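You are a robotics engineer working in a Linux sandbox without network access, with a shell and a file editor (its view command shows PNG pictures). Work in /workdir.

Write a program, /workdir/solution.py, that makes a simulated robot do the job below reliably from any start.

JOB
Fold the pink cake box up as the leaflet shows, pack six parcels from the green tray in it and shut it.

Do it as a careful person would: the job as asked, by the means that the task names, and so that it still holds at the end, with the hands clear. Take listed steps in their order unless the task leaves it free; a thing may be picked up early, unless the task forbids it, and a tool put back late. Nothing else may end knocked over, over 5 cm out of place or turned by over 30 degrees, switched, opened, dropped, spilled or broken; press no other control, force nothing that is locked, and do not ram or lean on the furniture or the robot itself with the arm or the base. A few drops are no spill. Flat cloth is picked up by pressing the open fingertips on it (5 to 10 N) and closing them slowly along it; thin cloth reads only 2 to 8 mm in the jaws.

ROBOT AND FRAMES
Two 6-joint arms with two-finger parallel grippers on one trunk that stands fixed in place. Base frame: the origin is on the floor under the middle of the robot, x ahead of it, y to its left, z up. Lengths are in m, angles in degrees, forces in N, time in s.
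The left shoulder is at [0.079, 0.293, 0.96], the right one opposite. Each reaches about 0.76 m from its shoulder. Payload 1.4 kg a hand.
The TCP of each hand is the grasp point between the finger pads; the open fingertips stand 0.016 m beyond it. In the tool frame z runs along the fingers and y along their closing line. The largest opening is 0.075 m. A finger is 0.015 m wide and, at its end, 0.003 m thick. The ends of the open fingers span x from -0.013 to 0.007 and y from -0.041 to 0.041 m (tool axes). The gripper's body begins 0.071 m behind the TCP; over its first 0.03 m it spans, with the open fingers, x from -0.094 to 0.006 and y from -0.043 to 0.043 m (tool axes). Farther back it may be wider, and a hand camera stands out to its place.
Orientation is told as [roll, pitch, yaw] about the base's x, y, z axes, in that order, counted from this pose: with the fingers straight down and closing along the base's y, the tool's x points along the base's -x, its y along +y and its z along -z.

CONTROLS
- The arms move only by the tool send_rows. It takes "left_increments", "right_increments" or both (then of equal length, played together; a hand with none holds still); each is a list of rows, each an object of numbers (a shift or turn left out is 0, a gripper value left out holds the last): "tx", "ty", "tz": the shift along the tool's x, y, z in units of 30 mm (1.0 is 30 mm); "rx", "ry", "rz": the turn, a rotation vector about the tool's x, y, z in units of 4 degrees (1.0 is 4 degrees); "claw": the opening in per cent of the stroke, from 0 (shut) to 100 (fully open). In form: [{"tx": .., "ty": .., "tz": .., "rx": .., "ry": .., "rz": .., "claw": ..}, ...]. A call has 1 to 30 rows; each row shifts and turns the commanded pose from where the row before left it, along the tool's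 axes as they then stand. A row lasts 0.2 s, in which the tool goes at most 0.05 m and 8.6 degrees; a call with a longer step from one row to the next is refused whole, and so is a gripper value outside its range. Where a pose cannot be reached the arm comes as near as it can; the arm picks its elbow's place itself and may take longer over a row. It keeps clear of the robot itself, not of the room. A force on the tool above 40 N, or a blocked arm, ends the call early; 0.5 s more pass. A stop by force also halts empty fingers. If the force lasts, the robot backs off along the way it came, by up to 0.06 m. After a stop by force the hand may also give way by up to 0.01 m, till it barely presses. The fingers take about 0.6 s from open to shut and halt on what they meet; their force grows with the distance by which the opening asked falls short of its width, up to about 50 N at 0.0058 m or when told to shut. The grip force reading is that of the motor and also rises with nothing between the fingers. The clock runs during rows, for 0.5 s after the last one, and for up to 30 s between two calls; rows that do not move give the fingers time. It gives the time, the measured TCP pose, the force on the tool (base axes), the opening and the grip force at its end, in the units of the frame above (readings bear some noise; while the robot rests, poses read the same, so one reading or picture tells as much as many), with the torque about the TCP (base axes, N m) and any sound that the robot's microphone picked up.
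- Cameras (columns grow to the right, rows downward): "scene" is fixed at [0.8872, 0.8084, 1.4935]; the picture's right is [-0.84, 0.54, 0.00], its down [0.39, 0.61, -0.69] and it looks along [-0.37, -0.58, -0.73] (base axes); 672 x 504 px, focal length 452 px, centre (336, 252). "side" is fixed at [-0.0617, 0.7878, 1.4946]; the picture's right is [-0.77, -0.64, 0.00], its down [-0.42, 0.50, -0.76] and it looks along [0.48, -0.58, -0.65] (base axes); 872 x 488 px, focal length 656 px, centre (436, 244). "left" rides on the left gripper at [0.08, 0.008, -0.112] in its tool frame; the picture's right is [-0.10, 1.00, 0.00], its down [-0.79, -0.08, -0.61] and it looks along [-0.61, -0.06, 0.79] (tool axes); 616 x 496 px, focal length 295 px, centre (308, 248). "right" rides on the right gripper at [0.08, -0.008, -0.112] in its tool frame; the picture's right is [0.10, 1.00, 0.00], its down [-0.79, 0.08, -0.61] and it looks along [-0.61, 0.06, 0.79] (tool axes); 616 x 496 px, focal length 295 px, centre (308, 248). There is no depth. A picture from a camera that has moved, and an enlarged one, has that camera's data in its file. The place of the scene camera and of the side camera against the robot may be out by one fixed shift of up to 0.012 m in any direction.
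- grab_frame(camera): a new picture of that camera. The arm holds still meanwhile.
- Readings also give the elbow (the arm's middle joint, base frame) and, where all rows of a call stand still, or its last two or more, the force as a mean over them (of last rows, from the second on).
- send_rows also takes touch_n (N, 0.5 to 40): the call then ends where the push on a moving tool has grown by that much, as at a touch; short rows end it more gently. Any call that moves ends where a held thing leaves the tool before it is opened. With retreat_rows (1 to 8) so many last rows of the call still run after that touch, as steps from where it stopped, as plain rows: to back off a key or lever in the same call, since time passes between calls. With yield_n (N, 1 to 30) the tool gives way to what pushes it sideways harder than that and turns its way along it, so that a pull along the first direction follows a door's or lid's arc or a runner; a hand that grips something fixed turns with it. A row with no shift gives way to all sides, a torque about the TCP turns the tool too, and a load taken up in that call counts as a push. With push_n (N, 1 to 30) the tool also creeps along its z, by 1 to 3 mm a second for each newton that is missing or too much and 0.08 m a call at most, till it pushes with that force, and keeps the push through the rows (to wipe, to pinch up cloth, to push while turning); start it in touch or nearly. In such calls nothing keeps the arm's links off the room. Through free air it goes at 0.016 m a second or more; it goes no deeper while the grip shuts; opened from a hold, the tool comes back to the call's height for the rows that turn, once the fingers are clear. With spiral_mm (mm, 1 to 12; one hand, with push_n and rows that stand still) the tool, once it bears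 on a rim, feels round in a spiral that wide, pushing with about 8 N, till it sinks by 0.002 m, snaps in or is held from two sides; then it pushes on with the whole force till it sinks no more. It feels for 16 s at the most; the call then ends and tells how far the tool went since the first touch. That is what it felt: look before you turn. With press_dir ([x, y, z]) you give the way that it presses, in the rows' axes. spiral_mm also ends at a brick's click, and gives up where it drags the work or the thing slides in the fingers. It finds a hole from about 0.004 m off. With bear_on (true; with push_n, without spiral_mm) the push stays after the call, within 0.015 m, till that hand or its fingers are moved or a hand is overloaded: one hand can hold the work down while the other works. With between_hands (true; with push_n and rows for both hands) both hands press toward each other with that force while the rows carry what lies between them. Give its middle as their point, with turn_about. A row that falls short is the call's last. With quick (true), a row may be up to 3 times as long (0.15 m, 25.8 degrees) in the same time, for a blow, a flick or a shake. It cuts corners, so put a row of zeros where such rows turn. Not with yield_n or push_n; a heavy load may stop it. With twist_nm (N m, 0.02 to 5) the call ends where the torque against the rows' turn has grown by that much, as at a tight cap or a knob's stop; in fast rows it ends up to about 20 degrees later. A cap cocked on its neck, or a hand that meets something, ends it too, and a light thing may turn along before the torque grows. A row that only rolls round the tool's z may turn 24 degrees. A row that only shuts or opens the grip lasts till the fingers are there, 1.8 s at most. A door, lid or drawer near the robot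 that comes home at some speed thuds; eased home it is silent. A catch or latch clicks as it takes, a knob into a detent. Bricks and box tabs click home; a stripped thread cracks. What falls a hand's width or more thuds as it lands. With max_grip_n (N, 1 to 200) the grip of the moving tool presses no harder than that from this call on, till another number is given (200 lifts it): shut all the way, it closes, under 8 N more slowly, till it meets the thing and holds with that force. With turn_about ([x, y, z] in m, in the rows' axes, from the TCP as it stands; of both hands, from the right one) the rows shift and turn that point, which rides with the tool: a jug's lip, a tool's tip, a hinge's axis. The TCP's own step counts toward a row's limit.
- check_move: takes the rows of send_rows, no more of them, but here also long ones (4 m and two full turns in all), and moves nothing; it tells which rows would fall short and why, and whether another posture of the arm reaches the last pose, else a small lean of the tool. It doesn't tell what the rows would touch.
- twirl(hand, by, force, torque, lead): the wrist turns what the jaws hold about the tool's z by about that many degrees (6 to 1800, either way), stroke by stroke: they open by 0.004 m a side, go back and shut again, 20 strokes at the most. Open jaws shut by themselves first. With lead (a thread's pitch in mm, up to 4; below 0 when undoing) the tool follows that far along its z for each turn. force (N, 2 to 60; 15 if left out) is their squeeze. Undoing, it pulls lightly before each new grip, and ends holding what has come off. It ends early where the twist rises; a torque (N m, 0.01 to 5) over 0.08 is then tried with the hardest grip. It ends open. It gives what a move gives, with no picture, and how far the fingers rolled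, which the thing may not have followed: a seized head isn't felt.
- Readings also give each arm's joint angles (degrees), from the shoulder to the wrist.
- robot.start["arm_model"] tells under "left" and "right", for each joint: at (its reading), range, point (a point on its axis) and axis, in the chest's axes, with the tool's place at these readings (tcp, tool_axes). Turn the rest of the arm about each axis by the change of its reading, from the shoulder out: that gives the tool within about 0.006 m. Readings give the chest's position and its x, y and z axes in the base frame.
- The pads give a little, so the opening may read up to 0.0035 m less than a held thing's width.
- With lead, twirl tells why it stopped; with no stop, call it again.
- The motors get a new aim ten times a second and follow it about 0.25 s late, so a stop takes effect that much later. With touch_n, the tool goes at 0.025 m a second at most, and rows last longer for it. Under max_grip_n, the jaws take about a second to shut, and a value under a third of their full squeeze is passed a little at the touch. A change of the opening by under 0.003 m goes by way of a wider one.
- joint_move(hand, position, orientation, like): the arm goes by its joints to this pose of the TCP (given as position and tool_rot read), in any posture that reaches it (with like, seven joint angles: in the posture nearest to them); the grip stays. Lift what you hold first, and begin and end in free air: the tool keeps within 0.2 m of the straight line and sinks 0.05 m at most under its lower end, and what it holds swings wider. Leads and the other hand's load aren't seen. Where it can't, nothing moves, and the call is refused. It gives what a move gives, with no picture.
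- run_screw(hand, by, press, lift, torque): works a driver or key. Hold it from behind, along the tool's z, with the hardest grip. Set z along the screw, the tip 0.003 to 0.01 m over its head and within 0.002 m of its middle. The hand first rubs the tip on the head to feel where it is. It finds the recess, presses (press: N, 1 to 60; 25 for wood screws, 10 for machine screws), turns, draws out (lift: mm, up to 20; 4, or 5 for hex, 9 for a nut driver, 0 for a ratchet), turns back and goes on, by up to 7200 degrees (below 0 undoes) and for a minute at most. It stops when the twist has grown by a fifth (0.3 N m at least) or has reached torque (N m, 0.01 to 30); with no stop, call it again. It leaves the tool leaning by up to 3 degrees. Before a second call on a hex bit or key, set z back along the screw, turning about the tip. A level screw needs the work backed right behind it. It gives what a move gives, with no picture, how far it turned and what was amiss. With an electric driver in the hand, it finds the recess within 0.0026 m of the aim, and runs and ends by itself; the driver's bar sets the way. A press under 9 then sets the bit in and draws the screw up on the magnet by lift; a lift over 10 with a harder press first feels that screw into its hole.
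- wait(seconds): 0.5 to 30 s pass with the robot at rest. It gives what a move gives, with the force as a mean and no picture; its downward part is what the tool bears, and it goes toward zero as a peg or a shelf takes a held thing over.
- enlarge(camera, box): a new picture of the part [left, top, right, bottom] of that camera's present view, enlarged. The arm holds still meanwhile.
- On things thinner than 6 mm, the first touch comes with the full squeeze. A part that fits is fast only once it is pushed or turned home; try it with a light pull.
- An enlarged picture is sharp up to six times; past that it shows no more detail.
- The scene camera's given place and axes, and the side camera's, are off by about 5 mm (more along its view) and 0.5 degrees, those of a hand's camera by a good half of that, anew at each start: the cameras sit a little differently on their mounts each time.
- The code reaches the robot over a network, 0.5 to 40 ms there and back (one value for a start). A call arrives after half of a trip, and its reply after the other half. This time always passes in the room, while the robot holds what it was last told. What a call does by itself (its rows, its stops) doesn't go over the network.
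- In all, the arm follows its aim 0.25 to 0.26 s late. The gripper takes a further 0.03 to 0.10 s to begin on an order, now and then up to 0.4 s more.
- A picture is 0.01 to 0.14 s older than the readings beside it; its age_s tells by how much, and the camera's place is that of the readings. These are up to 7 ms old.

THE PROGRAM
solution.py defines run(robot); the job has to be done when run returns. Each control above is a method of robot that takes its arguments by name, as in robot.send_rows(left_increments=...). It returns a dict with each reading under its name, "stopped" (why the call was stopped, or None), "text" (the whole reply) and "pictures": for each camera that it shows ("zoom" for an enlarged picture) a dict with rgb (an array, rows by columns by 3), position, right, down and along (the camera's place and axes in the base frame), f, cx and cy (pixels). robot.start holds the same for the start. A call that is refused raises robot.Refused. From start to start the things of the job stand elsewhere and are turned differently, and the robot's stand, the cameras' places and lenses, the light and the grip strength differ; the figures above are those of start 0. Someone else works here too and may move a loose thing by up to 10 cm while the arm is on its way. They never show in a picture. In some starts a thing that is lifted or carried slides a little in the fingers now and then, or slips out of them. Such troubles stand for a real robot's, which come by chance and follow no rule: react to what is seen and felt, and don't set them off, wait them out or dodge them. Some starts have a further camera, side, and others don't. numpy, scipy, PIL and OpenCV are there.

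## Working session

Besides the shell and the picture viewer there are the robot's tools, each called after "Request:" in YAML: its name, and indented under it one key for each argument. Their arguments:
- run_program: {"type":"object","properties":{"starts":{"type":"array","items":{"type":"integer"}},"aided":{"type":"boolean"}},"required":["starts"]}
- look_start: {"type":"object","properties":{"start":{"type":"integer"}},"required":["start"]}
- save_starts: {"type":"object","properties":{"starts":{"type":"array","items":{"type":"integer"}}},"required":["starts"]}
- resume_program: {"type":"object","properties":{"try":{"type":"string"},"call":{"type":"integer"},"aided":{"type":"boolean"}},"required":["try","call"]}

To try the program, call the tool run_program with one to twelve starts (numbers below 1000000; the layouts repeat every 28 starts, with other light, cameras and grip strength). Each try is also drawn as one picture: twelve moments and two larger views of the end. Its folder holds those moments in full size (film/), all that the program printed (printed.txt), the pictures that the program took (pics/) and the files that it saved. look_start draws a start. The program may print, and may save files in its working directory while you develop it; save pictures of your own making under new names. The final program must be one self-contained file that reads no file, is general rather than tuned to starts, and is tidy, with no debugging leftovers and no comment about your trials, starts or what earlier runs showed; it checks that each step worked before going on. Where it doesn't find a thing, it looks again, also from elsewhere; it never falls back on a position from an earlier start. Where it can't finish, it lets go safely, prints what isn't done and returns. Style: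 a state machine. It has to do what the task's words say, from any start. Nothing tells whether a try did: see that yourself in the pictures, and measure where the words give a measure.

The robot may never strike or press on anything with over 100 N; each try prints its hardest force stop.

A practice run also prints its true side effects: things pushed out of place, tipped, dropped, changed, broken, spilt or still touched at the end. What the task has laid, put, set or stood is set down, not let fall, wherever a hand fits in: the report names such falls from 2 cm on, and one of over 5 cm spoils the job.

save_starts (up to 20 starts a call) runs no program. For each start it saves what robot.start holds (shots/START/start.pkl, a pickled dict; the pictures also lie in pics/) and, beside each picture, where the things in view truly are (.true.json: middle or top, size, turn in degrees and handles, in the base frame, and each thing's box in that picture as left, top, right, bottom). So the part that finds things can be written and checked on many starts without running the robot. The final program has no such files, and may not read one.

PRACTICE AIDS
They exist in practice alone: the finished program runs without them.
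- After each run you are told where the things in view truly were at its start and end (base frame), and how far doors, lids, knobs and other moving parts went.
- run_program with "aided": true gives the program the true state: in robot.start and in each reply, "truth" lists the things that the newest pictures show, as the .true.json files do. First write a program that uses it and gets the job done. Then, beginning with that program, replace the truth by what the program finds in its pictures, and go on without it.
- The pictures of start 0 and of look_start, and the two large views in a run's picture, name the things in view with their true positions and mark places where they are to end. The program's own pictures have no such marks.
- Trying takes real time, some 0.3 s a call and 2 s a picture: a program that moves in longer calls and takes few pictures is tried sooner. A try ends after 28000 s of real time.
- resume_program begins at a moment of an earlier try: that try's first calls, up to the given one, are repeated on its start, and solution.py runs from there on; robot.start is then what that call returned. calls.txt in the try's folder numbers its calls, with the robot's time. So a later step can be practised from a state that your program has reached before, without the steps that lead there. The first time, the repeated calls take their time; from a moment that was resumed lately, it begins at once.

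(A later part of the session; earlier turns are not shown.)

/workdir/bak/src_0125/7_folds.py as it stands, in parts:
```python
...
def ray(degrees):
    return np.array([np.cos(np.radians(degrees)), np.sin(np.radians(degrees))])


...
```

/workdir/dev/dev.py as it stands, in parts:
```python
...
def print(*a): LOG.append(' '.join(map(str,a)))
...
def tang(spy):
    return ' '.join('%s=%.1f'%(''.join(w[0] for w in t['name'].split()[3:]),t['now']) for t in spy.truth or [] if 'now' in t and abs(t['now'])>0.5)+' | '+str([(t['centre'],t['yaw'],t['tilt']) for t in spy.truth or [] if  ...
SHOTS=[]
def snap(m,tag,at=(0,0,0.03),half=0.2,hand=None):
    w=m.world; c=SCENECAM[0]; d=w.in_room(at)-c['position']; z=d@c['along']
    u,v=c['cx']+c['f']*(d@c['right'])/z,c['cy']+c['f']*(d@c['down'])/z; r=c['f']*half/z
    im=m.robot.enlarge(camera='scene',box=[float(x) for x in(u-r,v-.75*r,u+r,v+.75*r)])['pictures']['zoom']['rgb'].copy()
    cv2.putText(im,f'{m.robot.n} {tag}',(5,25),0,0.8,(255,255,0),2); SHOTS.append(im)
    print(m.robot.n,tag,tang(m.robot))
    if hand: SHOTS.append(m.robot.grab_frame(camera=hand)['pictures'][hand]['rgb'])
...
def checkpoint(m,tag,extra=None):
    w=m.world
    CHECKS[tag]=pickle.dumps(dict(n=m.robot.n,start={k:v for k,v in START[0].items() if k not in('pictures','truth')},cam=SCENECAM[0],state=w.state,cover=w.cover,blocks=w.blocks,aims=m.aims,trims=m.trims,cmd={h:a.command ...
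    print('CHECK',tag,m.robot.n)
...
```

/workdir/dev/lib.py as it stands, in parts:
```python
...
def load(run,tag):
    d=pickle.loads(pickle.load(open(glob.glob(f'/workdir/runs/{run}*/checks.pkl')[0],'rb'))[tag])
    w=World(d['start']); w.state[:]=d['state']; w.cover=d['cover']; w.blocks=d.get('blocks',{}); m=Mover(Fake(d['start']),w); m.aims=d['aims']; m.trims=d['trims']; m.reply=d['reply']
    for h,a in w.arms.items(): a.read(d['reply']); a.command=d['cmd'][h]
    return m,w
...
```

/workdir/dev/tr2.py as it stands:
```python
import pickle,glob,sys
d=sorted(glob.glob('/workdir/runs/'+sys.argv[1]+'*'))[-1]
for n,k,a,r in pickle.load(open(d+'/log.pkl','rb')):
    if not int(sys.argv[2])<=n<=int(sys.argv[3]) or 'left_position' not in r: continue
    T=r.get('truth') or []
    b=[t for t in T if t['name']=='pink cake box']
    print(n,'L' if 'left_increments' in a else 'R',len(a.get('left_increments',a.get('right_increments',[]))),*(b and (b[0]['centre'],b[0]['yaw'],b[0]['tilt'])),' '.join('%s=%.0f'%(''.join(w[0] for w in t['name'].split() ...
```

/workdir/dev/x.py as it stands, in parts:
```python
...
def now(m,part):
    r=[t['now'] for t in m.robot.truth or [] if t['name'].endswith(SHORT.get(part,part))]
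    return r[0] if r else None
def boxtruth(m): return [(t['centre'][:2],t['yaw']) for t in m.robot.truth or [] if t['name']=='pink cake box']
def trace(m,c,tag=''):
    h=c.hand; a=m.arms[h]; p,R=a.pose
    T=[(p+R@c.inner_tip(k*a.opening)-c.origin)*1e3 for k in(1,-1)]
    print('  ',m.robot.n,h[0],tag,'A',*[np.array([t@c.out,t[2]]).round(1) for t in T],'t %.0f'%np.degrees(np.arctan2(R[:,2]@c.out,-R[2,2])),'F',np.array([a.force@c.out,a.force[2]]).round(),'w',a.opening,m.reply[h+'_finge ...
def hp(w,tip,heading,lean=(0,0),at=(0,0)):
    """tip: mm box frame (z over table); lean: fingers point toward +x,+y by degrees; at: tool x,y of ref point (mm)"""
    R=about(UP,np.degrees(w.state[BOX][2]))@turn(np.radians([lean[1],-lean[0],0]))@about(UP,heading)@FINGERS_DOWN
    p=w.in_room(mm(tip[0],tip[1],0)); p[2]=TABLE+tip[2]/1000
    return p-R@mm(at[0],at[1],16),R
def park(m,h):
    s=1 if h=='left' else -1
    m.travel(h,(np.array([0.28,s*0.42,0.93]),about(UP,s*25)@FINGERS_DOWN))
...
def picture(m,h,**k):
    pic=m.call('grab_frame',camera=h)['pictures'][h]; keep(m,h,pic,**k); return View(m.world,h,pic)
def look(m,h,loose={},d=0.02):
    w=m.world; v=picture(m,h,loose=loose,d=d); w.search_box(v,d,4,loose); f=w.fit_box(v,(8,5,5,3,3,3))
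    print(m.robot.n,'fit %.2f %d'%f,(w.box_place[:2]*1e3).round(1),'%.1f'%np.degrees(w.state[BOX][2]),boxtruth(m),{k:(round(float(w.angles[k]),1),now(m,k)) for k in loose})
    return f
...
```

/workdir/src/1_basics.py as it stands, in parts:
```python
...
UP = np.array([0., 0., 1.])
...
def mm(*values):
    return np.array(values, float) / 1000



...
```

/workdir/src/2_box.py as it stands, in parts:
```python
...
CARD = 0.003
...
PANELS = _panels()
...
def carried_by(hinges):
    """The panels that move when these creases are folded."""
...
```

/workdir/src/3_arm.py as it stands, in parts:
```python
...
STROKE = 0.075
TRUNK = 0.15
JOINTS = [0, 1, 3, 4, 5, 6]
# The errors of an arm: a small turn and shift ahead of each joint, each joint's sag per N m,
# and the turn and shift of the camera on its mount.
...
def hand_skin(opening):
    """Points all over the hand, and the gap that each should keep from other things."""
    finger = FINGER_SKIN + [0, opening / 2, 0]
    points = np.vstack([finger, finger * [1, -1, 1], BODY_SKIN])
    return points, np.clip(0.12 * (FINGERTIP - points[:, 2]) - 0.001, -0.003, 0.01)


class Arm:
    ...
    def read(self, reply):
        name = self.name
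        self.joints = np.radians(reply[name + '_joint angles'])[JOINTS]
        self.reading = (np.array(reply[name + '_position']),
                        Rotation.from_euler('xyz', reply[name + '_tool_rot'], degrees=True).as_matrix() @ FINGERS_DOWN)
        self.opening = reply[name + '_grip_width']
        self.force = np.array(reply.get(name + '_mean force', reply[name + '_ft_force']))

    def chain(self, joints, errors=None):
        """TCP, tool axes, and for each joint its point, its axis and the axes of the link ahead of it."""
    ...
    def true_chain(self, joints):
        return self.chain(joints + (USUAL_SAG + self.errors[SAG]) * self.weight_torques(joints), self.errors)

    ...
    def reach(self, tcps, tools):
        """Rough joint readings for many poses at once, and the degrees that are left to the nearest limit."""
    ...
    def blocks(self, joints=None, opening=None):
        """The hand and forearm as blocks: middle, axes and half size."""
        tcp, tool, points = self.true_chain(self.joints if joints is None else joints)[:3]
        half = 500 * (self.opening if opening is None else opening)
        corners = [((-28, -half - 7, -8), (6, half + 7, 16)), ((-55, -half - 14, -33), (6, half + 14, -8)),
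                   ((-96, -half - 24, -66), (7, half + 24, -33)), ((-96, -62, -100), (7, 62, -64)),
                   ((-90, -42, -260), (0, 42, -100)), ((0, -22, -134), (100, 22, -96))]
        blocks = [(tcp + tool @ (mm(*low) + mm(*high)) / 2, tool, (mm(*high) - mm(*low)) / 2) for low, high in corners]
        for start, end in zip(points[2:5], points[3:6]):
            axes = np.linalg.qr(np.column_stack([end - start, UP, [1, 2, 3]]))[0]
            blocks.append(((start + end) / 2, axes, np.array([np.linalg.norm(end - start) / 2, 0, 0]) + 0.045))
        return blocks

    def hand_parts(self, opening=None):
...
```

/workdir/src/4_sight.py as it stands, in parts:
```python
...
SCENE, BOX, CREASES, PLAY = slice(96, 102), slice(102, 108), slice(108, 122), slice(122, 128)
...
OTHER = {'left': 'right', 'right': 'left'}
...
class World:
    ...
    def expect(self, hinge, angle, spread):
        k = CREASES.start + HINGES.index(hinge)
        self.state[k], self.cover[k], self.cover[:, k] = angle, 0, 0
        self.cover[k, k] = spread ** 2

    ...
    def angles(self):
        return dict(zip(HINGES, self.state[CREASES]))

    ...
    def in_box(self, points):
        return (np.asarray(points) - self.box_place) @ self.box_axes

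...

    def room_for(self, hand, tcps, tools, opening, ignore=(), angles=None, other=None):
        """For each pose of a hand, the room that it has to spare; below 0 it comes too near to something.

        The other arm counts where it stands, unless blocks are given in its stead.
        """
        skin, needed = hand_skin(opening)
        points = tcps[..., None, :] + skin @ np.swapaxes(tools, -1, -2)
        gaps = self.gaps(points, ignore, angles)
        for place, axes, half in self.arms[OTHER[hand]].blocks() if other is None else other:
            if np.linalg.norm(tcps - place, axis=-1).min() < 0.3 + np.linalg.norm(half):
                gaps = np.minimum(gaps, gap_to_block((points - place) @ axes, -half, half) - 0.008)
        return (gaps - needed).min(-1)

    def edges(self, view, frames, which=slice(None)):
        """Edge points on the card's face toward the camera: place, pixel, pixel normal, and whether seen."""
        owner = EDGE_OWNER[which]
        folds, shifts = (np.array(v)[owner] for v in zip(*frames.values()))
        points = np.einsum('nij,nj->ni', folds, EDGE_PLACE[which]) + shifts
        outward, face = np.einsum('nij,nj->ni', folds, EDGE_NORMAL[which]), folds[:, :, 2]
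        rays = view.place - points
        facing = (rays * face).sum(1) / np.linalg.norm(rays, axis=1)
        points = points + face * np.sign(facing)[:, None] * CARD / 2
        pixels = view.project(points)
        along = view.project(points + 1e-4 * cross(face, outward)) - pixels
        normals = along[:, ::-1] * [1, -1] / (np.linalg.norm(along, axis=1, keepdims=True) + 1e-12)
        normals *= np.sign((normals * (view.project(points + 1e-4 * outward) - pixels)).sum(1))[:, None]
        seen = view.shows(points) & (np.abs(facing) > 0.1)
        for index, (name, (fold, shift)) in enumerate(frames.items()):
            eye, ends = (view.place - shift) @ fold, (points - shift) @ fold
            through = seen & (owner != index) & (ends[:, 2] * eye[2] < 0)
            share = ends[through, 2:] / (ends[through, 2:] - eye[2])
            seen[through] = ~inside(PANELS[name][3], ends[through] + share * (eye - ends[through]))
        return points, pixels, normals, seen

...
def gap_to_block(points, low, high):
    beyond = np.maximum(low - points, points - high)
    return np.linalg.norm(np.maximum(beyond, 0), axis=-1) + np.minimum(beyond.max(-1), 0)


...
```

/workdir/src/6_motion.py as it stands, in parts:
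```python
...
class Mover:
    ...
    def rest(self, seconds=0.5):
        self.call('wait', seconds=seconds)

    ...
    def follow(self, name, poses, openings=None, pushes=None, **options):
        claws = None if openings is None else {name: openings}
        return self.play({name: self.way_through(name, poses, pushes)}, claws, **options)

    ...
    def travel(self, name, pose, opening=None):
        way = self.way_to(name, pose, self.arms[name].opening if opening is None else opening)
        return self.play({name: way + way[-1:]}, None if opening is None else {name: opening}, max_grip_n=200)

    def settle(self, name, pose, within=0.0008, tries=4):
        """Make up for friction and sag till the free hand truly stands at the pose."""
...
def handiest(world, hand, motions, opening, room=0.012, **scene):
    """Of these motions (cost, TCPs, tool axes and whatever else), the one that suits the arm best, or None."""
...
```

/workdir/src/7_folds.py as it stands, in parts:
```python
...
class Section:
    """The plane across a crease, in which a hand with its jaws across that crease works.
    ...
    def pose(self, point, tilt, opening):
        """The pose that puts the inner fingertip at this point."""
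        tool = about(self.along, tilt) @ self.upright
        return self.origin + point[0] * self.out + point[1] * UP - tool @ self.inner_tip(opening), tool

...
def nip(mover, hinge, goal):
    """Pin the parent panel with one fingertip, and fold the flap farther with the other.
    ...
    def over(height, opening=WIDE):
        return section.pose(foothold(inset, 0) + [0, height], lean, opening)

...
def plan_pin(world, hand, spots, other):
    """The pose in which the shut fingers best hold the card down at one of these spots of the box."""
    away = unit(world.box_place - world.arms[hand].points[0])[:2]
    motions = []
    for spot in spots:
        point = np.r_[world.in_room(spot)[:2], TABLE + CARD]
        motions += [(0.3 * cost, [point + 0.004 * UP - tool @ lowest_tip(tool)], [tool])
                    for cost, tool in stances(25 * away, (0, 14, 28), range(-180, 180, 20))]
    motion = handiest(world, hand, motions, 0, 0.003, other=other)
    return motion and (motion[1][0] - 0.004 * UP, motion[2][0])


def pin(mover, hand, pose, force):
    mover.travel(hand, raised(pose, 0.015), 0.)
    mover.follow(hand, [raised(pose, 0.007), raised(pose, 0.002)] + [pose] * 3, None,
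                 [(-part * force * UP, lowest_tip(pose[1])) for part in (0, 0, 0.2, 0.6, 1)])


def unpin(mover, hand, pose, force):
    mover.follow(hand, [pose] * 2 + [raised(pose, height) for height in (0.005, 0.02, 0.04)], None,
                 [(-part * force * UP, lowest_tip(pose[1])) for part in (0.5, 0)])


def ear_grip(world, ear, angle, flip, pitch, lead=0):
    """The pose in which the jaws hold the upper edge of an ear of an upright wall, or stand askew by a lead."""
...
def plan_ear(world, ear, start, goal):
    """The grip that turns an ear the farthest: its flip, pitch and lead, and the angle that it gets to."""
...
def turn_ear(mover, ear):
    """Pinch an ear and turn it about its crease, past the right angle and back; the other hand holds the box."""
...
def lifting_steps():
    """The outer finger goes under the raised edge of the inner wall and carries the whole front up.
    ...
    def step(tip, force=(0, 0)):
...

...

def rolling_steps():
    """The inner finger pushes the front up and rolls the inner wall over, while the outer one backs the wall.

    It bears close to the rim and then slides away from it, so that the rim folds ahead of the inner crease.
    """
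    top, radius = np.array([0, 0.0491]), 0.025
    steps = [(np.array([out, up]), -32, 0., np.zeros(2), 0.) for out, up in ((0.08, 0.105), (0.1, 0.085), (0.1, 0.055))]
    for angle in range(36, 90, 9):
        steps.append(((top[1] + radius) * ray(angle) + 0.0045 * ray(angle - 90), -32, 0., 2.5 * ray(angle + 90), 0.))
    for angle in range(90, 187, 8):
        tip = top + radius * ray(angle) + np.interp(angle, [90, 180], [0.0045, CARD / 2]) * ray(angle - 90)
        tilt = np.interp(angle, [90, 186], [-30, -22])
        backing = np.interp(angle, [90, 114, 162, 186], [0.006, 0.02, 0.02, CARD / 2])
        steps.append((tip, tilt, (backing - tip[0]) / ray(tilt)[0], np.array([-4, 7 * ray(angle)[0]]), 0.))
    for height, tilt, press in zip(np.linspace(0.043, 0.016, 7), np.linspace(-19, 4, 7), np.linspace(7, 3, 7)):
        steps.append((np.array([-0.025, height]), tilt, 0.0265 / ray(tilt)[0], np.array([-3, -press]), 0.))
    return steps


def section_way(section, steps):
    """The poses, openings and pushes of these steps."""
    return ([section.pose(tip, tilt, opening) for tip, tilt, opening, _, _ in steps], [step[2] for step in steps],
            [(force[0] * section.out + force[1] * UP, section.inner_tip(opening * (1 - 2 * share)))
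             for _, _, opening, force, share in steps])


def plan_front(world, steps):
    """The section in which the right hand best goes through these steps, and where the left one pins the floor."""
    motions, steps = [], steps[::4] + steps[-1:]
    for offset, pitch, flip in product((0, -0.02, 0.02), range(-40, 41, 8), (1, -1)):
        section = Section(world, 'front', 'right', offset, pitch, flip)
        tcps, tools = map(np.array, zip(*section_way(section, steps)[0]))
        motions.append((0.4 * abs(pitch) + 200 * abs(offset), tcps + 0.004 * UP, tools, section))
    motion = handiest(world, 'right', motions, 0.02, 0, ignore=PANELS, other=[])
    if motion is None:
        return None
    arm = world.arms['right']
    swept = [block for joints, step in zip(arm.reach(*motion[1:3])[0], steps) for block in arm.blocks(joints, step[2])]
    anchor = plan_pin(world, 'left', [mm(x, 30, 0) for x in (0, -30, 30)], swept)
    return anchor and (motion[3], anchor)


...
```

```bash
cd /workdir; cat > /tmp/a.py <<'E'
import sys; sys.path.insert(0,'/workdir/dev')
from lib import *
m,w=load('054_start18','ears')
L=pickle.load(open('/workdir/runs/054_start18/log.pkl','rb'))
def gaps():
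    out=[]
    for h in ('left','right'):
        a=w.arms[h]; o=w.arms[OTHER[h]]; p,R=a.true_chain(a.joints)[:2]
        skin,_=hand_skin(a.opening); P=p+skin@R.T
        best=min((gap_to_block((P-pl)@ax,-hf,hf).min(),k,tuple((skin[gap_to_block((P-pl)@ax,-hf,hf).argmin()]*1e3).round())) for k,(pl,ax,hf) in enumerate(o.blocks()))
        out.append((round(best[0]*1e3,1),best[1],np.array(best[2])))
    return out
for n,k,a,r in L:
    if 257<=n<=272 and 'left_position' in r:
        for arm in w.arms.values(): arm.read(r)
        g=gaps(); st=w.state.copy(); w.state[:96]=0; g2=gaps(); w.state[:]=st
        print(n,g,g2)
E
python3 /tmp/a.py; python3 dev/tr2.py 054 263 272 left right | cut -c1-300
```

```text
257 [(np.float64(125.3), 3, array([  7., -55., -64.])), (np.float64(125.4), 3, array([  7.,  55., -64.]))] [(np.float64(125.0), 3, array([  7., -55., -64.])), (np.float64(125.0), 3, array([  7.,  55., -64.]))]
258 [(np.float64(34.3), 3, array([-96., -55., -64.])), (np.float64(35.7), 3, array([ -4.,  55., -64.]))] [(np.float64(32.7), 3, array([-96., -55., -64.])), (np.float64(35.0), 3, array([ -4.,  55., -64.]))]
259 [(np.float64(59.2), 3, array([-96., -55., -64.])), (np.float64(61.2), 2, array([-16.,  55., -64.]))] [(np.float64(57.5), 3, array([-96., -55., -64.])), (np.float64(58.2), 2, array([-16.,  55., -64.]))]
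260 [(np.float64(33.7), 3, array([-96., -55., -64.])), (np.float64(36.1), 3, array([ -4.,  55., -64.]))] [(np.float64(32.4), 3, array([-96., -55., -64.])), (np.float64(34.9), 3, array([  7.,  55., -73.]))]
261 [(np.float64(380.2), 3, array([   7.,  -55., -100.])), (np.float64(367.4), 8, array([  7.,  55., -64.]))] [(np.float64(379.8), 3, array([   7.,  -55., -100.])), (np.float64(369.1), 8, array([  7.,  55., -64.]))]
262 [(np.float64(364.2), 3, array([ 100.,   22., -115.])), (np.float64(371.1), 5, array([-16.,  55., -64.]))] [(np.float64(363.4), 3, array([100.,  22., -96.])), (np.float64(370.3), 5, array([-27.,  55., -64.]))]
263 [(np.float64(2.2), 7, array([100.,  22., -96.])), (np.float64(57.5), 2, array([-16.,  55., -64.]))] [(np.float64(0.9), 7, array([100.,  22., -96.])), (np.float64(55.5), 2, array([-27.,  55., -64.]))]
264 [(np.float64(8.3), 8, array([100.,  22., -96.])), (np.float64(63.0), 1, array([-27.,  55., -64.]))] [(np.float64(6.1), 8, array([100.,  22., -96.])), (np.float64(60.5), 1, array([-27.,  55., -64.]))]
265 [(np.float64(3.5), 8, array([100.,  22., -96.])), (np.float64(61.1), 1, array([-27.,  55., -64.]))] [(np.float64(2.6), 8, array([100.,  22., -96.])), (np.float64(58.5), 1, array([-27.,  55., -64.]))]
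266 [(np.float64(5.7), 8, array([100.,  22., -96.])), (np.float64(61.6), 1, array([-27.,  55., -64.]))] [(np.float64(5.5), 8, array([100.,  22., -96.])), (np.float64(59.2), 1, array([-27.,  55., -64.]))]
267 [(np.float64(5.8), 7, array([ 100.,   22., -115.])), (np.float64(42.2), 5, array([ -85.,   55., -100.]))] [(np.float64(5.4), 7, array([ 100.,   22., -115.])), (np.float64(40.5), 5, array([ -85.,   55., -100.]))]
268 [(np.float64(-5.0), 7, array([ 100.,   22., -115.])), (np.float64(36.5), 5, array([ -73.,   55., -100.]))] [(np.float64(-5.7), 7, array([ 100.,   22., -115.])), (np.float64(35.8), 5, array([ -73.,   55., -100.]))]
269 [(np.float64(-6.5), 7, array([ 100.,   22., -115.])), (np.float64(35.8), 5, array([ -73.,   55., -100.]))] [(np.float64(-7.1), 7, array([ 100.,   22., -115.])), (np.float64(35.0), 5, array([ -62.,   55., -100.]))]
270 [(np.float64(-6.9), 7, array([ 100.,   22., -115.])), (np.float64(35.8), 5, array([ -73.,   55., -100.]))] [(np.float64(-7.6), 8, array([ 100.,   22., -124.])), (np.float64(34.8), 5, array([ -62.,   55., -100.]))]
271 [(np.float64(-7.1), 7, array([ 100.,   22., -115.])), (np.float64(36.0), 5, array([ -73.,   55., -100.]))] [(np.float64(-7.8), 8, array([ 100.,   22., -124.])), (np.float64(35.0), 5, array([ -62.,   55., -100.]))]
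272 [(np.float64(-7.1), 7, array([ 100.,   22., -115.])), (np.float64(36.0), 5, array([ -73.,   55., -100.]))] [(np.float64(-7.8), 8, array([ 100.,   22., -124.])), (np.float64(35.0), 5, array([ -62.,   55., -100.]))]
263 R 22 [0.395, 0.15, 0.722] 2.0 0 rfe=-20 lfe=89 rs=90 ls=88 rbe=-20 l [506, 28, 816] [-2, 12, 85] [0, -1, 1] [0.02, -0.05, -0.03] 0.0439 r [394, -13, 757] [24, 0, -38] [-1, 0, 2] [-0.06, 0.0, 0.01] 0.0
264 R 5 [0.395, 0.15, 0.722] 2.0 0 rfe=-20 lfe=89 rs=90 ls=88 rbe=-20 l [506, 28, 816] [-2, 12, 85] [-1, 0, 0] [0.03, -0.02, -0.04] 0.0439 r [390, -16, 738] [24, 1, -38] [-3, -3, 16] [-0.09, -0.08, -0.03] 0.0
265 L 2 [0.395, 0.15, 0.722] 2.0 0 rfe=-20 lfe=89 rs=90 ls=88 rbe=-20 l [503, 29, 810] [-2, 11, 85] [0, 0, 2] [0.05, 0.0, -0.03] 0.0439 r [390, -15, 738] [24, 1, -38] [0, -1, 16] [-0.1, -0.1, -0.04] 0.0
266 L 2 [0.395, 0.15, 0.722] 2.0 0 rfe=-20 lfe=89 rs=90 ls=88 rbe=-20 l [505, 27, 807] [-2, 11, 85] [-6, 3, 1] [0.05, 0.03, -0.04] 0.0439 r [390, -15, 738] [24, 1, -38] [0, -2, 15] [-0.07, -0.11, 0.02] 0.0
267 L 4 [0.395, 0.15, 0.722] 2.0 0 rfe=-20 lfe=89 rs=90 ls=88 rbe=-20 l [505, 27, 773] [-2, 11, 86] [-1, 1, 1] [0.03, 0.0, -0.03] 0.0439 r [390, -15, 738] [24, 1, -38] [-1, -1, 15] [-0.07, -0.04, -0.03] 0.0
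268 L 4 [0.398, 0.151, 0.723] 1.0 1 rfe=4 lfe=89 rs=91 ls=88 rbe=-20 l [489, 23, 772] [-2, 12, 86] [5, 0, 4] [0.13, 0.04, -0.06] 0.002 r [390, -15, 738] [24, 1, -38] [1, 0, 13] [-0.01, -0.07, 0.02] 0.0
269 L 30 [0.398, 0.151, 0.723] 1.0 1 rfe=5 lfe=89 rs=90 ls=88 rbe=-20 l [488, 24, 772] [-2, 12, 84] [-4, 3, 1] [-0.09, -0.01, 0.05] 0.002 r [390, -15, 738] [24, 1, -38] [0, -2, 14] [-0.06, -0.09, -0.03] 0.0
270 L 6 [0.398, 0.151, 0.722] 1.0 0 rfe=-6 lfe=89 rs=90 ls=88 rbe=-20 l [488, 23, 772] [-2, 12, 84] [-1, 1, 2] [-0.11, 0.09, 0.02] 0.0241 r [390, -15, 738] [24, 1, -38] [-1, -1, 13] [-0.09, -0.02, -0.06] 0.0
271 R 5 [0.398, 0.151, 0.722] 1.0 0 rfe=-6 lfe=89 rs=90 ls=88 rbe=-20 l [488, 23, 772] [-2, 12, 84] [-1, -1, 1] [0.03, -0.01, 0.0] 0.0241 r [390, -15, 738] [24, 1, -38] [-2, -1, 14] [-0.1, -0.03, 0.0] 0.0
272 R 23 [0.398, 0.151, 0.722] 1.0 0 rfe=-6 lfe=89 rs=90 ls=88 rbe=-20 l [487, 24, 772] [-2, 12, 84] [1, 1, 2] [-0.08, 0.21, 0.08] 0.0241 r [390, -15, 738] [24, 1, -38] [0, -1, 14] [-0.06, -0.07, -0.01] 0.0
```

```bash
cd /workdir
python3 - <<'E'
p='/workdir/src/4_sight.py'; s=open(p).read()
old=s[s.index("    def room_for("):s.index("    def edges(")]
new='''    def room_for(self, hand, tcps, tools, opening, ignore=(), angles=None, other=None, berth=0.008):
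        """For each pose of a hand, the room that it has to spare; below 0 it comes too near to something.

        The other arm is given a berth. It counts where it stands, unless blocks are given in its stead.
        """
        skin, needed = hand_skin(opening)
        points = tcps[:, None] + skin @ np.swapaxes(tools, 1, 2)
        spare = (self.gaps(points, ignore, angles) - needed).min(1)
        other = self.arms[OTHER[hand]].blocks() if other is None else other
        if other:
            spine = np.array([self.arms[hand].spine(joints) for joints in self.arms[hand].reach(tcps, tools)[0]])
            points, needed = np.hstack([points, spine]), np.r_[needed, [LINK] * spine.shape[1]] + berth
            low, high = points.min((0, 1)), points.max((0, 1))
            for place, axes, half in other:
                if gap_to_block(place, low, high) < np.linalg.norm(half) + 0.08:
                    spare = np.minimum(spare, (gap_to_block((points - place) @ axes, -half, half) - needed).min(1))
        return spare

'''
s=s.replace(old,new); open(p,'w').write(s)
p='/workdir/src/3_arm.py'; s=open(p).read()
s=s.replace("TRUNK = 0.15\n","TRUNK = 0.15\nLINK = 0.045\n")
s=s.replace("np.array([np.linalg.norm(end - start) / 2, 0, 0]) + 0.045))\n        return blocks\n","""np.array([np.linalg.norm(end - start) / 2, 0, 0]) + LINK))
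        return blocks

    def spine(self, joints):
        \"\"\"Points along the middle of the links from the elbow on.\"\"\"
        points = self.true_chain(joints)[2]
        return np.vstack([np.linspace(start, end, count) for start, end, count in zip(points[2:5], points[3:], (8, 3, 3))])
""")
open(p,'w').write(s)
p='/workdir/src/7_folds.py'; s=open(p).read()
s=s.replace("""    motion = handiest(world, hand, motions, 0, 0.003, other=other)
    return motion and (motion[1][0] - 0.004 * UP, motion[2][0])""","""    for berth in (0.03, 0.008):
        if motion := handiest(world, hand, motions, 0, 0.003, other=other, berth=berth):
            return motion[1][0] - 0.004 * UP, motion[2][0]
    return None""")
open(p,'w').write(s)
E
cat > /tmp/a.py <<'E'
import sys; sys.path.insert(0,'/workdir/dev')
from lib import *
m,w=load('050_start18','sides'); arm=w.arms['left']
p,R,P=arm.chain(arm.joints)[:3]; print(((P-p)@R*1e3).round())
for ear in ('far back ear','near back ear','near front ear','far front ear'): w.expect(ear,-20 if 'far' in ear else -10,3)
for ear in ('near front ear','far front ear','far back ear','near back ear'):
    t=time.time(); start=w.angles[ear]; plan=plan_ear(w,ear,start,157); flip,pitch,lead,end=plan; t1=time.time()
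    out=[ear_grip(w, ear, angle, flip, pitch) for angle in np.linspace(start+lead, end, 22)]
    swept = [block for pose in out[::3] + out[-1:] for block in arm.blocks(arm.reach(*pose)[0], 0.03)]
    a=plan_pin(w,'right',[mm(x,-165,0) for x in (-62,0,62)],swept)
    print(ear,plan,a and (w.in_box(a[0]).round(3),a[1][:,2]),t1-t,time.time()-t1)
E
python3 /tmp/a.py
```

```text
[[ 158. -354.  -47.]
 [ 147. -343.  -90.]
 [  55. -223. -306.]
 [ -52.   -4. -240.]
 [ -63.   35. -166.]
 [ -44.   -0. -131.]]
near front ear (-1, 0, 0, np.float64(157.0)) (array([ 0.07, -0.17,  0.02]), array([-0.1 ,  0.63, -0.77])) 0.07130551338195801 6.53542685508728
far front ear (1, 10, 24, np.float64(151.20245306877598)) (array([-0.07, -0.17,  0.02]), array([ 0.23,  0.32, -0.92])) 0.06942391395568848 0.25625109672546387
far back ear (1, 0, 0, np.float64(157.0)) (array([ 0.06, -0.17,  0.02]), array([ 0.23,  0.32, -0.92])) 0.07082176208496094 0.036321163177490234
near back ear (-1, 0, 0, np.float64(157.0)) (array([ 0.06, -0.17,  0.02]), array([ 0.23,  0.32, -0.92])) 0.0703132152557373 0.03671622276306152
```

```bash
cd /workdir; python3 - <<'E'
p='/workdir/src/7_folds.py'; s=open(p).read()
a=s.index("def rolling_steps():"); b=s.index("def section_way(")
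s=s[:a]+'''def rolling_steps(tilt):
    """The inner finger pushes the front up and rolls the inner wall over, while the outer one backs the wall.

    It bears close to the rim, so that the rim folds ahead of the inner crease.
    """
    top, radius = np.array([0, 0.0491]), 0.027
    steps = [(np.array([out, up]), tilt, 0., np.zeros(2), 0.) for out, up in ((0.1, 0.085), (0.1, 0.055))]
    for angle in range(36, 90, 9):
        steps.append(((top[1] + radius) * ray(angle) + 0.0045 * ray(angle - 90), tilt, 0., 2.5 * ray(angle + 90), 0.))
    for angle in np.r_[90:187:8, 186, 186]:
        tip = top + radius * ray(angle) + np.interp(angle, [90, 180], [0.0045, CARD / 2]) * ray(angle - 90)
        backing = np.interp(angle, [90, 114, 162, 186], [0.006, 0.02, 0.02, 0.008])
        force = np.array([np.interp(angle, [130, 186], [-4, -2]), 7 * ray(angle)[0]])
        steps.append((tip, tilt, (backing - tip[0]) / ray(tilt)[0], force, 0.))
    return steps


def combing_steps(tilt):
    """Astride the front wall, the inner finger takes the inner wall down and the jaws shut it against the wall."""
    return [(mm(out, up), tilt, (backing - out) / 1000, np.array([0, -press]), 0.) for out, up, backing, press in (
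        (-35, 80, 16, 0), (-35, 60, 16, 0), (-35, 48, 16, 0), (-35, 40, 16, 2), (-35, 33, 13, 4), (-35, 30, 7, 4),
        (-35, 28, 2, 4), (-34, 23, 2, 4), (-31, 18, 2, 3), (-27, 14, 2, 3), (-23, 12, 2, 2), (-19, 10, 2, 2),
        (-15, 9, 2, 2), (-11, 8, 2, 2), (-8, 8, 2, 2))]


'''+s[b:]
a=s.index("def plan_front(")
s=s[:a]+'''def plan_section(world, hand, steps, offsets, other=()):
    """The section across the front in which a hand best goes through these steps, and the blocks that it sweeps."""
    motions, steps = [], steps[::3] + steps[-1:]
    for offset, pitch, flip in product(offsets, range(-40, 41, 8), (1, -1)):
        section = Section(world, 'front', hand, offset, pitch, flip)
        tcps, tools = map(np.array, zip(*section_way(section, steps)[0]))
        motions.append((0.4 * abs(pitch) + 200 * abs(offset - offsets[0]), tcps + 0.004 * UP, tools, section))
    ignore = carried_by(['front']) | {'near front ear', 'far front ear'}
    motion = handiest(world, hand, motions, steps[-1][2], 0, ignore=ignore, other=other)
    if motion is None:
        return None, None
    arm = world.arms[hand]
    return motion[3], [arm.blocks(joints, step[2]) for joints, step in zip(arm.reach(*motion[1:3])[0], steps)]


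def floor_pin(world, swept):
    return plan_pin(world, 'left', [mm(x, 30, 0) for x in (0, -30, 30)], sum(swept, []))


def plan_lift(world):
    section, swept = plan_section(world, 'right', lifting_steps(), (0, -0.02, 0.02))
    anchor = section and floor_pin(world, swept)
    return anchor and (section, anchor)


def plan_roll(world):
    """Where the right hand rolls the front over, where the left one pins the floor, and where it then takes over."""
    for tilt, end, comb_tilt in product((-32, -44), (1, -1), (0, 8)):
        roll, swept = plan_section(world, 'right', rolling_steps(tilt), end * np.array([0.06, 0.045]))
        if roll:
            comb = plan_section(world, 'left', combing_steps(comb_tilt), end * np.array([-0.03, -0.045, -0.06]), swept[-1])[0]
            if comb and (anchor := floor_pin(world, swept)):
                return roll, rolling_steps(tilt), anchor, comb, combing_steps(comb_tilt)
    return None


def lift_front(mover):
    world = mover.world
    section, anchor = plan_lift(world)
    print(section.offset, section.pitch, section.flip, world.in_box(anchor[0]).round(3), anchor[1][:, 2].round(2))
    pin(mover, 'left', anchor, 20)
    poses, openings, pushes = section_way(section, lifting_steps())
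    mover.travel('right', poses[0], openings[0])
    mover.settle('right', poses[0], 0.0012, 2)
    for part in (slice(0, 5), slice(5, 9), slice(9, 14), slice(14, 20), slice(20, 34), slice(34, None)):
        mover.follow('right', poses[part], None, pushes[part]); trace(mover, section, 'lift')
    unpin(mover, 'left', anchor, 20)
    world.expect('front', 50, 6)


def roll_front(mover):
    world = mover.world
    roll, rolling, anchor, comb, combing = plan_roll(world)
    print(*[(c.offset, c.pitch, c.flip) for c in (roll, comb)], rolling[0][1], combing[0][1], world.in_box(anchor[0]).round(3), anchor[1][:, 2].round(2))
    pin(mover, 'left', anchor, 22)
    poses, openings, pushes = section_way(roll, rolling)
    mover.travel('right', poses[0], 0.)
    mover.settle('right', poses[0], 0.0012, 2)
    for part in (slice(1, 12), slice(12, 16), slice(16, 19), slice(19, None)):
        mover.follow('right', poses[part], openings[part], pushes[part]); trace(mover, roll, 'roll')
    for hinge, angle in (('front', 90), ('rim', 90), ('inner', 15)):
        world.expect(hinge, angle, 5)
    unpin(mover, 'left', anchor, 22); trace(mover, roll, 'unpinned')
    away = [roll.pose(rolling[-1][0] + mm(out, up), rolling[-1][1], openings[-1]) for out, up in ((2, 8), (10, 25), (30, 45), (60, 70))]
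    poses, openings, pushes = section_way(comb, combing)
    mover.travel('left', poses[0], openings[0])
    mover.settle('left', poses[0], 0.0012, 2)
    for part in (slice(1, 5), slice(5, 8)):
        mover.follow('left', poses[part], openings[part], pushes[part]); trace(mover, comb, 'comb')
    mover.follow('right', away); trace(mover, comb, 'away')
    checkpoint(mover, 'mid', (comb.offset, comb.pitch, comb.flip))
    for part in (slice(8, 10), slice(10, 12), slice(12, 14), slice(14, None)):
        mover.follow('left', poses[part], openings[part], pushes[part]); trace(mover, comb, 'comb')
    return comb
'''
open(p,'w').write(s)
E
cat > dev/e17.py <<'E'
def experiment(m,extra):
    w=m.world
    if extra==0:
        w.expect('far front ear',-6,3); park(m,'right')
        turn_ear(m,'far front ear'); print('=>',now(m,'far front ear'),now(m,'far'),boxtruth(m)); park(m,'right')
        m.travel('left',hp(w,(0,-60,100),-90),0.); m.rest(); look(m,'left'); checkpoint(m,'ears',0.5); extra=0.5
    if extra==0.5:
        c=nip(m,'inner',50); w.expect('inner',14,5)
        m.travel('left',hp(w,(0,-60,100),-90),0.); m.rest(); look(m,'left',{'inner':(0,30)})
        lift_front(m); checkpoint(m,'lifted',1); extra=1
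    c=roll_front(m)
    def go(tag,steps,claw=None,**o):
        P,O,F=section_way(c,[(np.array(t)/1e3,ti,op/1e3,np.array(f,float),0.5) for t,ti,op,f in steps])
        m.follow('left',P,O if claw is None else claw,F,**o); trace(m,c,tag)
    go('sq',[((-8,8),0,9.6,(0,-2))]*3,[0.006])
    go('ease',[((-8,8),0,9.6,(0,-2))]*3,[0.0105])
    go('down',[((-8,6),0,9.6,(0,-3)),((-8,4),0,9.6,(0,-3))],[0.0105])
    go('sq',[((-8,4),0,9.6,(0,-2))]*3,[0.004])
    go('open',[((-20,10),0,36,(0,0))]*3,max_grip_n=200)
    go('up',[((-20,z),0,36,(0,0)) for z in (25,40,60,80)])
    park(m,'right'); m.travel('left',hp(w,(0,0,90),-90),0.); m.rest(); SHOTS.append(picture(m,'left').rgb); print(tang(m.robot))
    checkpoint(m,'front'); snap(m,'front')
E
cat > /tmp/a.py <<'E'
import sys; sys.path.insert(0,'/workdir/dev')
from lib import *
m,w=load('054_start18','lifted')
w.expect('far front ear',89,1)
t=time.time(); r=plan_lift(w); print(r and vars(r[0]),time.time()-t)
t=time.time(); r=plan_roll(w); print(r and [(c.offset,c.pitch,c.flip) for c in (r[0],r[3])],r and (r[1][0][1],r[4][0][1]),time.time()-t)
E
python3 /tmp/a.py
```

```text
{'hinge': 'front', 'hand': 'right', 'offset': 0, 'pitch': 0, 'flip': -1, 'out': array([ 0.04, -1.  ,  0.  ]), 'along': array([-1.  , -0.04,  0.  ]), 'origin': array([0.39, 0.07, 0.72]), 'upright': array([[-1.  , -0.04,  0.  ],
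       [-0.04,  1.  ,  0.  ],
       [ 0.  ,  0.  , -1.  ]]), 'corner': 0.0} 0.26418423652648926
None None 2.091632127761841
```

```bash
cd /workdir; cat > /tmp/a.py <<'E'
import sys; sys.path.insert(0,'/workdir/dev')
from lib import *
m,w=load('054_start18','lifted')
w.expect('far front ear',89,1)
ignore = carried_by(['front']) | {'near front ear', 'far front ear'}
def table(hand,steps,offs,pitches,other=()):
    steps=steps[::3]+steps[-1:]
    for off,flip in product(offs,(1,-1)):
        row=[]
        for p in pitches:
            c=Section(w,'front',hand,off,p,flip); T,R=map(np.array,zip(*section_way(c,steps)[0]))
            row.append('%4d/%4d'%(w.arms[hand].reach(T,R)[1].min(),1e3*w.room_for(hand,T+0.004*UP,R,steps[-1][2],ignore,other=other).min()))
        print(hand,off,flip,*row)
table('right',rolling_steps(-32),(0.06,0.045,-0.045),(-24,-16,-8,0,8,16,24))
table('left',combing_steps(0),(0.045,0,-0.03,-0.045,-0.06),(-24,-16,-8,0,8,16,24))
roll,sw=plan_section(w,'right',rolling_steps(-32),(0.06,0.045)); print(roll and (roll.offset,roll.pitch,roll.flip))
table('left',combing_steps(0),(-0.03,-0.045,-0.06),(-24,-16,-8,0,8,16,24),sw[-1])
print(floor_pin(w,sw))
E
python3 /tmp/a.py
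```

```text
right 0.06 1  -48/  26  -40/  24  -32/  21  -26/  21  -20/  21  -15/  17  -10/  13
right 0.06 -1   27/  26   41/  25   54/  25   53/  27   45/  27   36/  27   28/  27
right 0.045 1  -49/  27  -41/  27  -34/  27  -27/  27  -22/  27  -16/  22  -12/  17
right 0.045 -1   24/  27   38/  27   52/  27   57/  27   49/  27   40/  27   32/  27
right -0.045 1  -55/  27  -48/  27  -41/  27  -35/  27  -29/  27  -24/  27  -20/  27
right -0.045 -1   -8/  16   -7/  21   24/  27   42/  27   55/  27   64/  27   53/  27
left 0.045 1  -29/  11  -25/  11  -21/   9  -19/   3  -16/   0  -14/  -5  -12/  -5
left 0.045 -1   11/  11   21/  11   31/  11   40/  11   48/  11   52/  11   44/  11
left 0 1  -32/  11  -29/  11  -26/  11  -24/  11  -22/   8  -20/  -2  -19/  -6
left 0 -1   -2/  -6   12/  -2   24/   8   34/  11   44/  11   54/  11   53/  11
left -0.03 1  -34/  11  -31/  11  -28/  11  -26/  11  -25/  11  -23/  11  -22/   0
left -0.03 -1  -14/  -6    2/  -2   18/   4   29/  10   40/  11   52/  11   60/  11
left -0.045 1  -35/  11  -32/  11  -30/  11  -28/  11  -26/  11  -25/  11  -24/  11
left -0.045 -1  -14/  -4   -9/  -4   14/   1   26/   2   38/   8   50/  11   61/  11
left -0.06 1  -36/  10  -33/  11  -31/  11  -29/  11  -28/  11  -26/  11  -26/  11
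left -0.06 -1  -14/  -4   -9/  -1    8/  -4   23/  -3   36/  -1   48/   3   60/  10
(0.06, 0, -1)
left -0.03 1  -34/ -49  -31/ -46  -28/ -57  -26/ -66  -25/ -55  -23/ -59  -22/ -62
left -0.03 -1  -14/ -33    2/ -35   18/ -39   29/ -46   40/ -48   52/ -54   60/ -61
left -0.045 1  -35/ -49  -32/ -47  -30/ -51  -28/ -57  -26/ -64  -25/ -59  -24/ -61
left -0.045 -1  -14/ -30   -9/ -35   14/ -35   26/ -35   38/ -43   50/ -47   61/ -57
left -0.06 1  -36/ -49  -33/ -48  -31/ -47  -29/ -55  -28/ -57  -26/ -59  -26/ -61
left -0.06 -1  -14/ -28   -9/ -34    8/ -35   23/ -35   36/ -35   48/ -42   60/ -53
(array([0.42, 0.18, 0.74]), array([[-0.94,  0.03,  0.34],
       [-0.03,  0.99, -0.15],
       [-0.34, -0.15, -0.93]]))
```

```bash
cd /workdir; cat >> /tmp/a.py <<'E'
print()
for rt,lt,end in product((-32,-44),(0,12,24),(1,-1)):
    best=[]
    for ro,rp in product((0.075,0.06),(-24,-12,0,12,24)):
        c=Section(w,'front','right',end*ro,rp,-1); st=rolling_steps(rt)[-1:]; T,R=map(np.array,zip(*section_way(c,st)[0])); j,sl=w.arms['right'].reach(T,R)
        if sl.min()<5: continue
        B=w.arms['right'].blocks(j[0],st[0][2])
        for lo,lp in product((0.03,0.045,0.06),(-24,-12,0,12,24)):
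            c=Section(w,'front','left',-end*lo,lp,-1); st2=combing_steps(lt)[:8:2]; T,R=map(np.array,zip(*section_way(c,st2)[0])); sl=w.arms['left'].reach(T,R)[1]
            if sl.min()>5: best.append((round(1e3*w.room_for('left',T+0.004*UP,R,0.045,PANELS,other=B).min()),ro,rp,lo,lp))
    print(rt,lt,end,sorted(best)[::-1][:3],[b for b in best if b[2]==0 and b[4]==0 and b[1]==0.06 and b[3]==0.045])
E
sed -i 's/^table(/#table(/' /tmp/a.py; python3 /tmp/a.py | tail -12
```

```text
-32 0 1 [(-20, 0.075, 24, 0.045, -12), (-22, 0.075, 24, 0.03, -12), (-22, 0.06, 24, 0.045, -12)] [(-38, 0.06, 0, 0.045, 0)]
-32 0 -1 [(-26, 0.075, 0, 0.06, 24), (-26, 0.075, 0, 0.045, 24), (-26, 0.075, 0, 0.03, 24)] [(-29, 0.06, 0, 0.045, 0)]
-32 12 1 [(8, 0.075, 24, 0.06, -12), (5, 0.075, 24, 0.045, -12), (5, 0.06, 24, 0.06, -12)] [(-27, 0.06, 0, 0.045, 0)]
-32 12 -1 [(-2, 0.075, 0, 0.06, 24), (-6, 0.075, 0, 0.045, 24), (-6, 0.06, 0, 0.06, 24)] [(-21, 0.06, 0, 0.045, 0)]
-32 24 1 [(28, 0.075, 24, 0.06, -12), (28, 0.075, 24, 0.045, -12), (28, 0.06, 24, 0.06, -12)] [(-17, 0.06, 0, 0.045, 0)]
-32 24 -1 [(21, 0.075, 0, 0.06, 24), (18, 0.06, 0, 0.06, 24), (17, 0.075, 0, 0.045, 24)] [(-21, 0.06, 0, 0.045, 0)]
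-44 0 1 [(7, 0.075, 24, 0.045, -12), (5, 0.075, 24, 0.03, -12), (5, 0.06, 24, 0.045, -12)] [(-22, 0.06, 0, 0.045, 0)]
-44 0 -1 [(4, 0.06, -12, 0.06, 24), (3, 0.06, -12, 0.045, 24), (1, 0.06, -12, 0.03, 24)] [(-22, 0.06, 0, 0.045, 0)]
-44 12 1 [(30, 0.075, 24, 0.06, -12), (30, 0.075, 24, 0.045, -12), (30, 0.075, 12, 0.06, -12)] [(-15, 0.06, 0, 0.045, 0)]
-44 12 -1 [(30, 0.06, -12, 0.06, 24), (27, 0.06, -12, 0.045, 24), (24, 0.075, 0, 0.06, 24)] [(-20, 0.06, 0, 0.045, 0)]
-44 24 1 [(29, 0.075, 24, 0.06, 0), (29, 0.075, 24, 0.045, 0), (29, 0.075, 12, 0.06, 0)] [(-6, 0.06, 0, 0.045, 0)]
-44 24 -1 [(28, 0.075, 0, 0.06, 24), (28, 0.075, 0, 0.06, 12), (28, 0.075, 0, 0.045, 24)] [(-12, 0.06, 0, 0.045, 0)]
```

```bash
cd /workdir; python3 - <<'E'
p='/workdir/src/7_folds.py'; s=open(p).read()
a=s.index("def combing_steps("); b=s.index("def section_way(")
s=s[:a]+'''def combing_steps(tilt):
    """Astride the front wall, the inner finger takes the inner wall down and the jaws shut it against the wall."""
    steps = [(mm(-35, up), tilt, 0.056, np.array([-press / 4, -press]), 0.) for up, press in ((75, 0), (58, 0), (47, 0), (40, 2), (35, 4), (35, 4))]
    steps += [(mm(-35, 34), part * tilt, 0.054, np.array([-1, -4]), 0.) for part in (0.7, 0.35, 0)]
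    return steps + [(mm(out, up), 0, (backing - out) / 1000, np.array([0, -press]), 0.) for out, up, backing, press in (
        (-35, 31, 12, 4), (-35, 29, 6, 4), (-35, 27, 2, 4), (-34, 23, 2, 4), (-31, 18, 2, 3), (-27, 14, 2, 3),
        (-23, 12, 2, 2), (-19, 10, 2, 2), (-15, 9, 2, 2), (-11, 8, 2, 2), (-8, 8, 2, 2))]


'''+s[b:]
a=s.index("def plan_section("); b=s.index("def lift_front(")
s=s[:a]+'''class Stroke:
    """A hand's steps in a section across the front wall, and how well they suit the arm."""

    def __init__(self, world, hand, steps, offset, pitch, flip):
        self.world, self.hand, self.steps = world, hand, steps
        self.section = Section(world, 'front', hand, offset, pitch, flip)
        self.poses, self.openings, self.pushes = section_way(self.section, steps)
        self.tcps, self.tools = map(np.array, zip(*self.poses))
        self.joints, slack = world.arms[hand].reach(self.tcps, self.tools)
        self.slack = slack.min() if np.ptp(self.joints, axis=0).max() < 2.5 else -1
        self.worth = min(self.slack, 20) - 0.3 * abs(pitch)

    def room(self, part=slice(None), other=()):
        ignore = carried_by(['front']) | {'near front ear', 'far front ear'}
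        return self.world.room_for(self.hand, self.tcps[part] + 0.004 * UP, self.tools[part], self.openings[part][-1],
                                   ignore, other=other).min()

    def swept(self, part=slice(None, None, 3)):
        arm = self.world.arms[self.hand]
        return [block for joints, opening in zip(self.joints[part], self.openings[part]) for block in arm.blocks(joints, opening)]

    def run(self, mover, part):
        stopped = mover.follow(self.hand, self.poses[part], self.openings[part], self.pushes[part])
        trace(mover, self.section)
        return stopped

    def begin(self, mover):
        mover.travel(self.hand, self.poses[0], self.openings[0])
        mover.settle(self.hand, self.poses[0], 0.0012, 2)


def strokes(world, hand, ways, offsets, pitches):
    """The strokes that a hand can make, the handiest first."""
    found = [Stroke(world, hand, *choice) for choice in product(ways, offsets, pitches, (-1, 1))]
    return sorted((stroke for stroke in found if stroke.slack > 4 and stroke.room() > 0), key=lambda stroke: -stroke.worth)


def floor_pin(world, stroke):
    return plan_pin(world, 'left', [mm(x, 30, 0) for x in (0, -30, 30)], stroke.swept() + stroke.swept(slice(-1, None)))


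def plan_lift(world):
    for lift in strokes(world, 'right', [lifting_steps()], (0, -0.02, 0.02), range(-40, 41, 8))[:4]:
        if anchor := floor_pin(world, lift):
            return lift, anchor
    return None


def plan_roll(world):
    """How the right hand rolls the front over, how the left one takes over from it, and where it first pins the floor."""
    rolls = strokes(world, 'right', [rolling_steps(tilt) for tilt in (-32, -42)], (0.068, -0.068), range(-24, 37, 12))
    combs = strokes(world, 'left', [combing_steps(tilt) for tilt in (14, 26)], (-0.06, -0.04, 0.04, 0.06), range(-24, 37, 12))
    pairs = [(roll.worth + comb.worth - 1000 * max(0.02 - room, 0), roll, comb)
             for roll in rolls for holding in [roll.swept(slice(-1, None))] for comb in combs
             if roll.section.offset * comb.section.offset < 0 and (room := comb.room(slice(0, 6, 2), holding)) > 0]
    for _, roll, comb in sorted(pairs, key=lambda pair: -pair[0])[:4]:
        if anchor := floor_pin(world, roll):
            return roll, comb, anchor
    return None


def lift_front(mover):
    lift, anchor = plan_lift(mover.world)
    pin(mover, 'left', anchor, 20)
    lift.begin(mover)
    for part in (slice(0, 5), slice(5, 9), slice(9, 14), slice(14, 20), slice(20, 34), slice(34, None)):
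        lift.run(mover, part)
    unpin(mover, 'left', anchor, 20)
    mover.world.expect('front', 50, 6)


def roll_front(mover):
    world = mover.world
    roll, comb, anchor = plan_roll(world)
    print(*[(c.section.offset, c.section.pitch, c.section.flip, c.steps[0][1]) for c in (roll, comb)], world.in_box(anchor[0]).round(3), anchor[1][:, 2].round(2))
    pin(mover, 'left', anchor, 22)
    roll.begin(mover)
    for part in (slice(1, 12), slice(12, 16), slice(16, 19), slice(19, None)):
        roll.run(mover, part)
    for hinge, angle in (('front', 90), ('rim', 90), ('inner', 15)):
        world.expect(hinge, angle, 5)
    unpin(mover, 'left', anchor, 22); trace(mover, roll.section, 'unpinned')
    comb.begin(mover)
    comb.run(mover, slice(1, 6))
    tip, tilt, opening = roll.steps[-1][:3]
    mover.follow('right', [roll.section.pose(tip + mm(*shift), tilt, opening) for shift in ((2, 8), (10, 25), (30, 45), (60, 65), (95, 80))])
    trace(mover, comb.section, 'away')
    checkpoint(mover, 'mid', (comb.section.offset, comb.section.pitch, comb.section.flip))
    for part in (slice(6, 9), slice(9, 12), slice(12, 15), slice(15, 17), slice(17, None)):
        comb.run(mover, part)
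    return comb.section
'''
open(p,'w').write(s)
E
cat > /tmp/a.py <<'E'
import sys; sys.path.insert(0,'/workdir/dev')
from lib import *
m,w=load('054_start18','lifted')
w.expect('far front ear',89,1)
t=time.time(); r=plan_lift(w); print(r and (r[0].section.offset,r[0].section.pitch),time.time()-t)
for x,y,yaw in ((.39,.15,2),(.39,.28,0),(.45,.28,0),(.45,.2,-25),(.45,.2,30),(.5,.2,0),(.4,.31,-25),(.4,.05,0)):
    w.state[BOX][2:5]=np.radians(yaw),x,y
    t=time.time(); r=plan_roll(w); print(x,y,yaw,r and [(c.section.offset, c.section.pitch, c.section.flip, c.steps[0][1],round(c.slack)) for c in r[:2]],bool(plan_lift(w)),time.time()-t)
E
python3 /tmp/a.py
```

```text
(0, 0) 0.6898403167724609
0.39 0.15 2 [(-0.068, 0, -1, -42, 43), (0.06, 12, -1, 26, 36)] True 2.893298625946045
0.39 0.28 0 [(0.068, 24, -1, -42, 39), (-0.04, 0, -1, 26, 42)] True 2.5235331058502197
0.45 0.28 0 [(0.068, 24, -1, -42, 50), (-0.04, 0, -1, 26, 31)] True 2.215571403503418
0.45 0.2 -25 [(0.068, 0, 1, -42, 23), (-0.04, 0, -1, 26, 21)] True 4.810906887054443
0.45 0.2 30 [(0.068, 24, -1, -42, 47), (-0.04, 0, -1, 26, 19)] True 1.2242238521575928
0.5 0.2 0 [(0.068, 36, -1, -42, 39), (-0.04, 12, -1, 26, 28)] True 1.7185132503509521
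0.4 0.31 -25 [(-0.068, 0, -1, -42, 43), (0.06, 12, -1, 26, 26)] True 7.423610210418701
0.4 0.05 0 [(-0.068, 0, -1, -42, 44), (0.06, 12, -1, 26, 51)] True 2.5159292221069336
```

```bash
cd /workdir; ./b e17 054_start18 ears
```

```text
resume call 296
```

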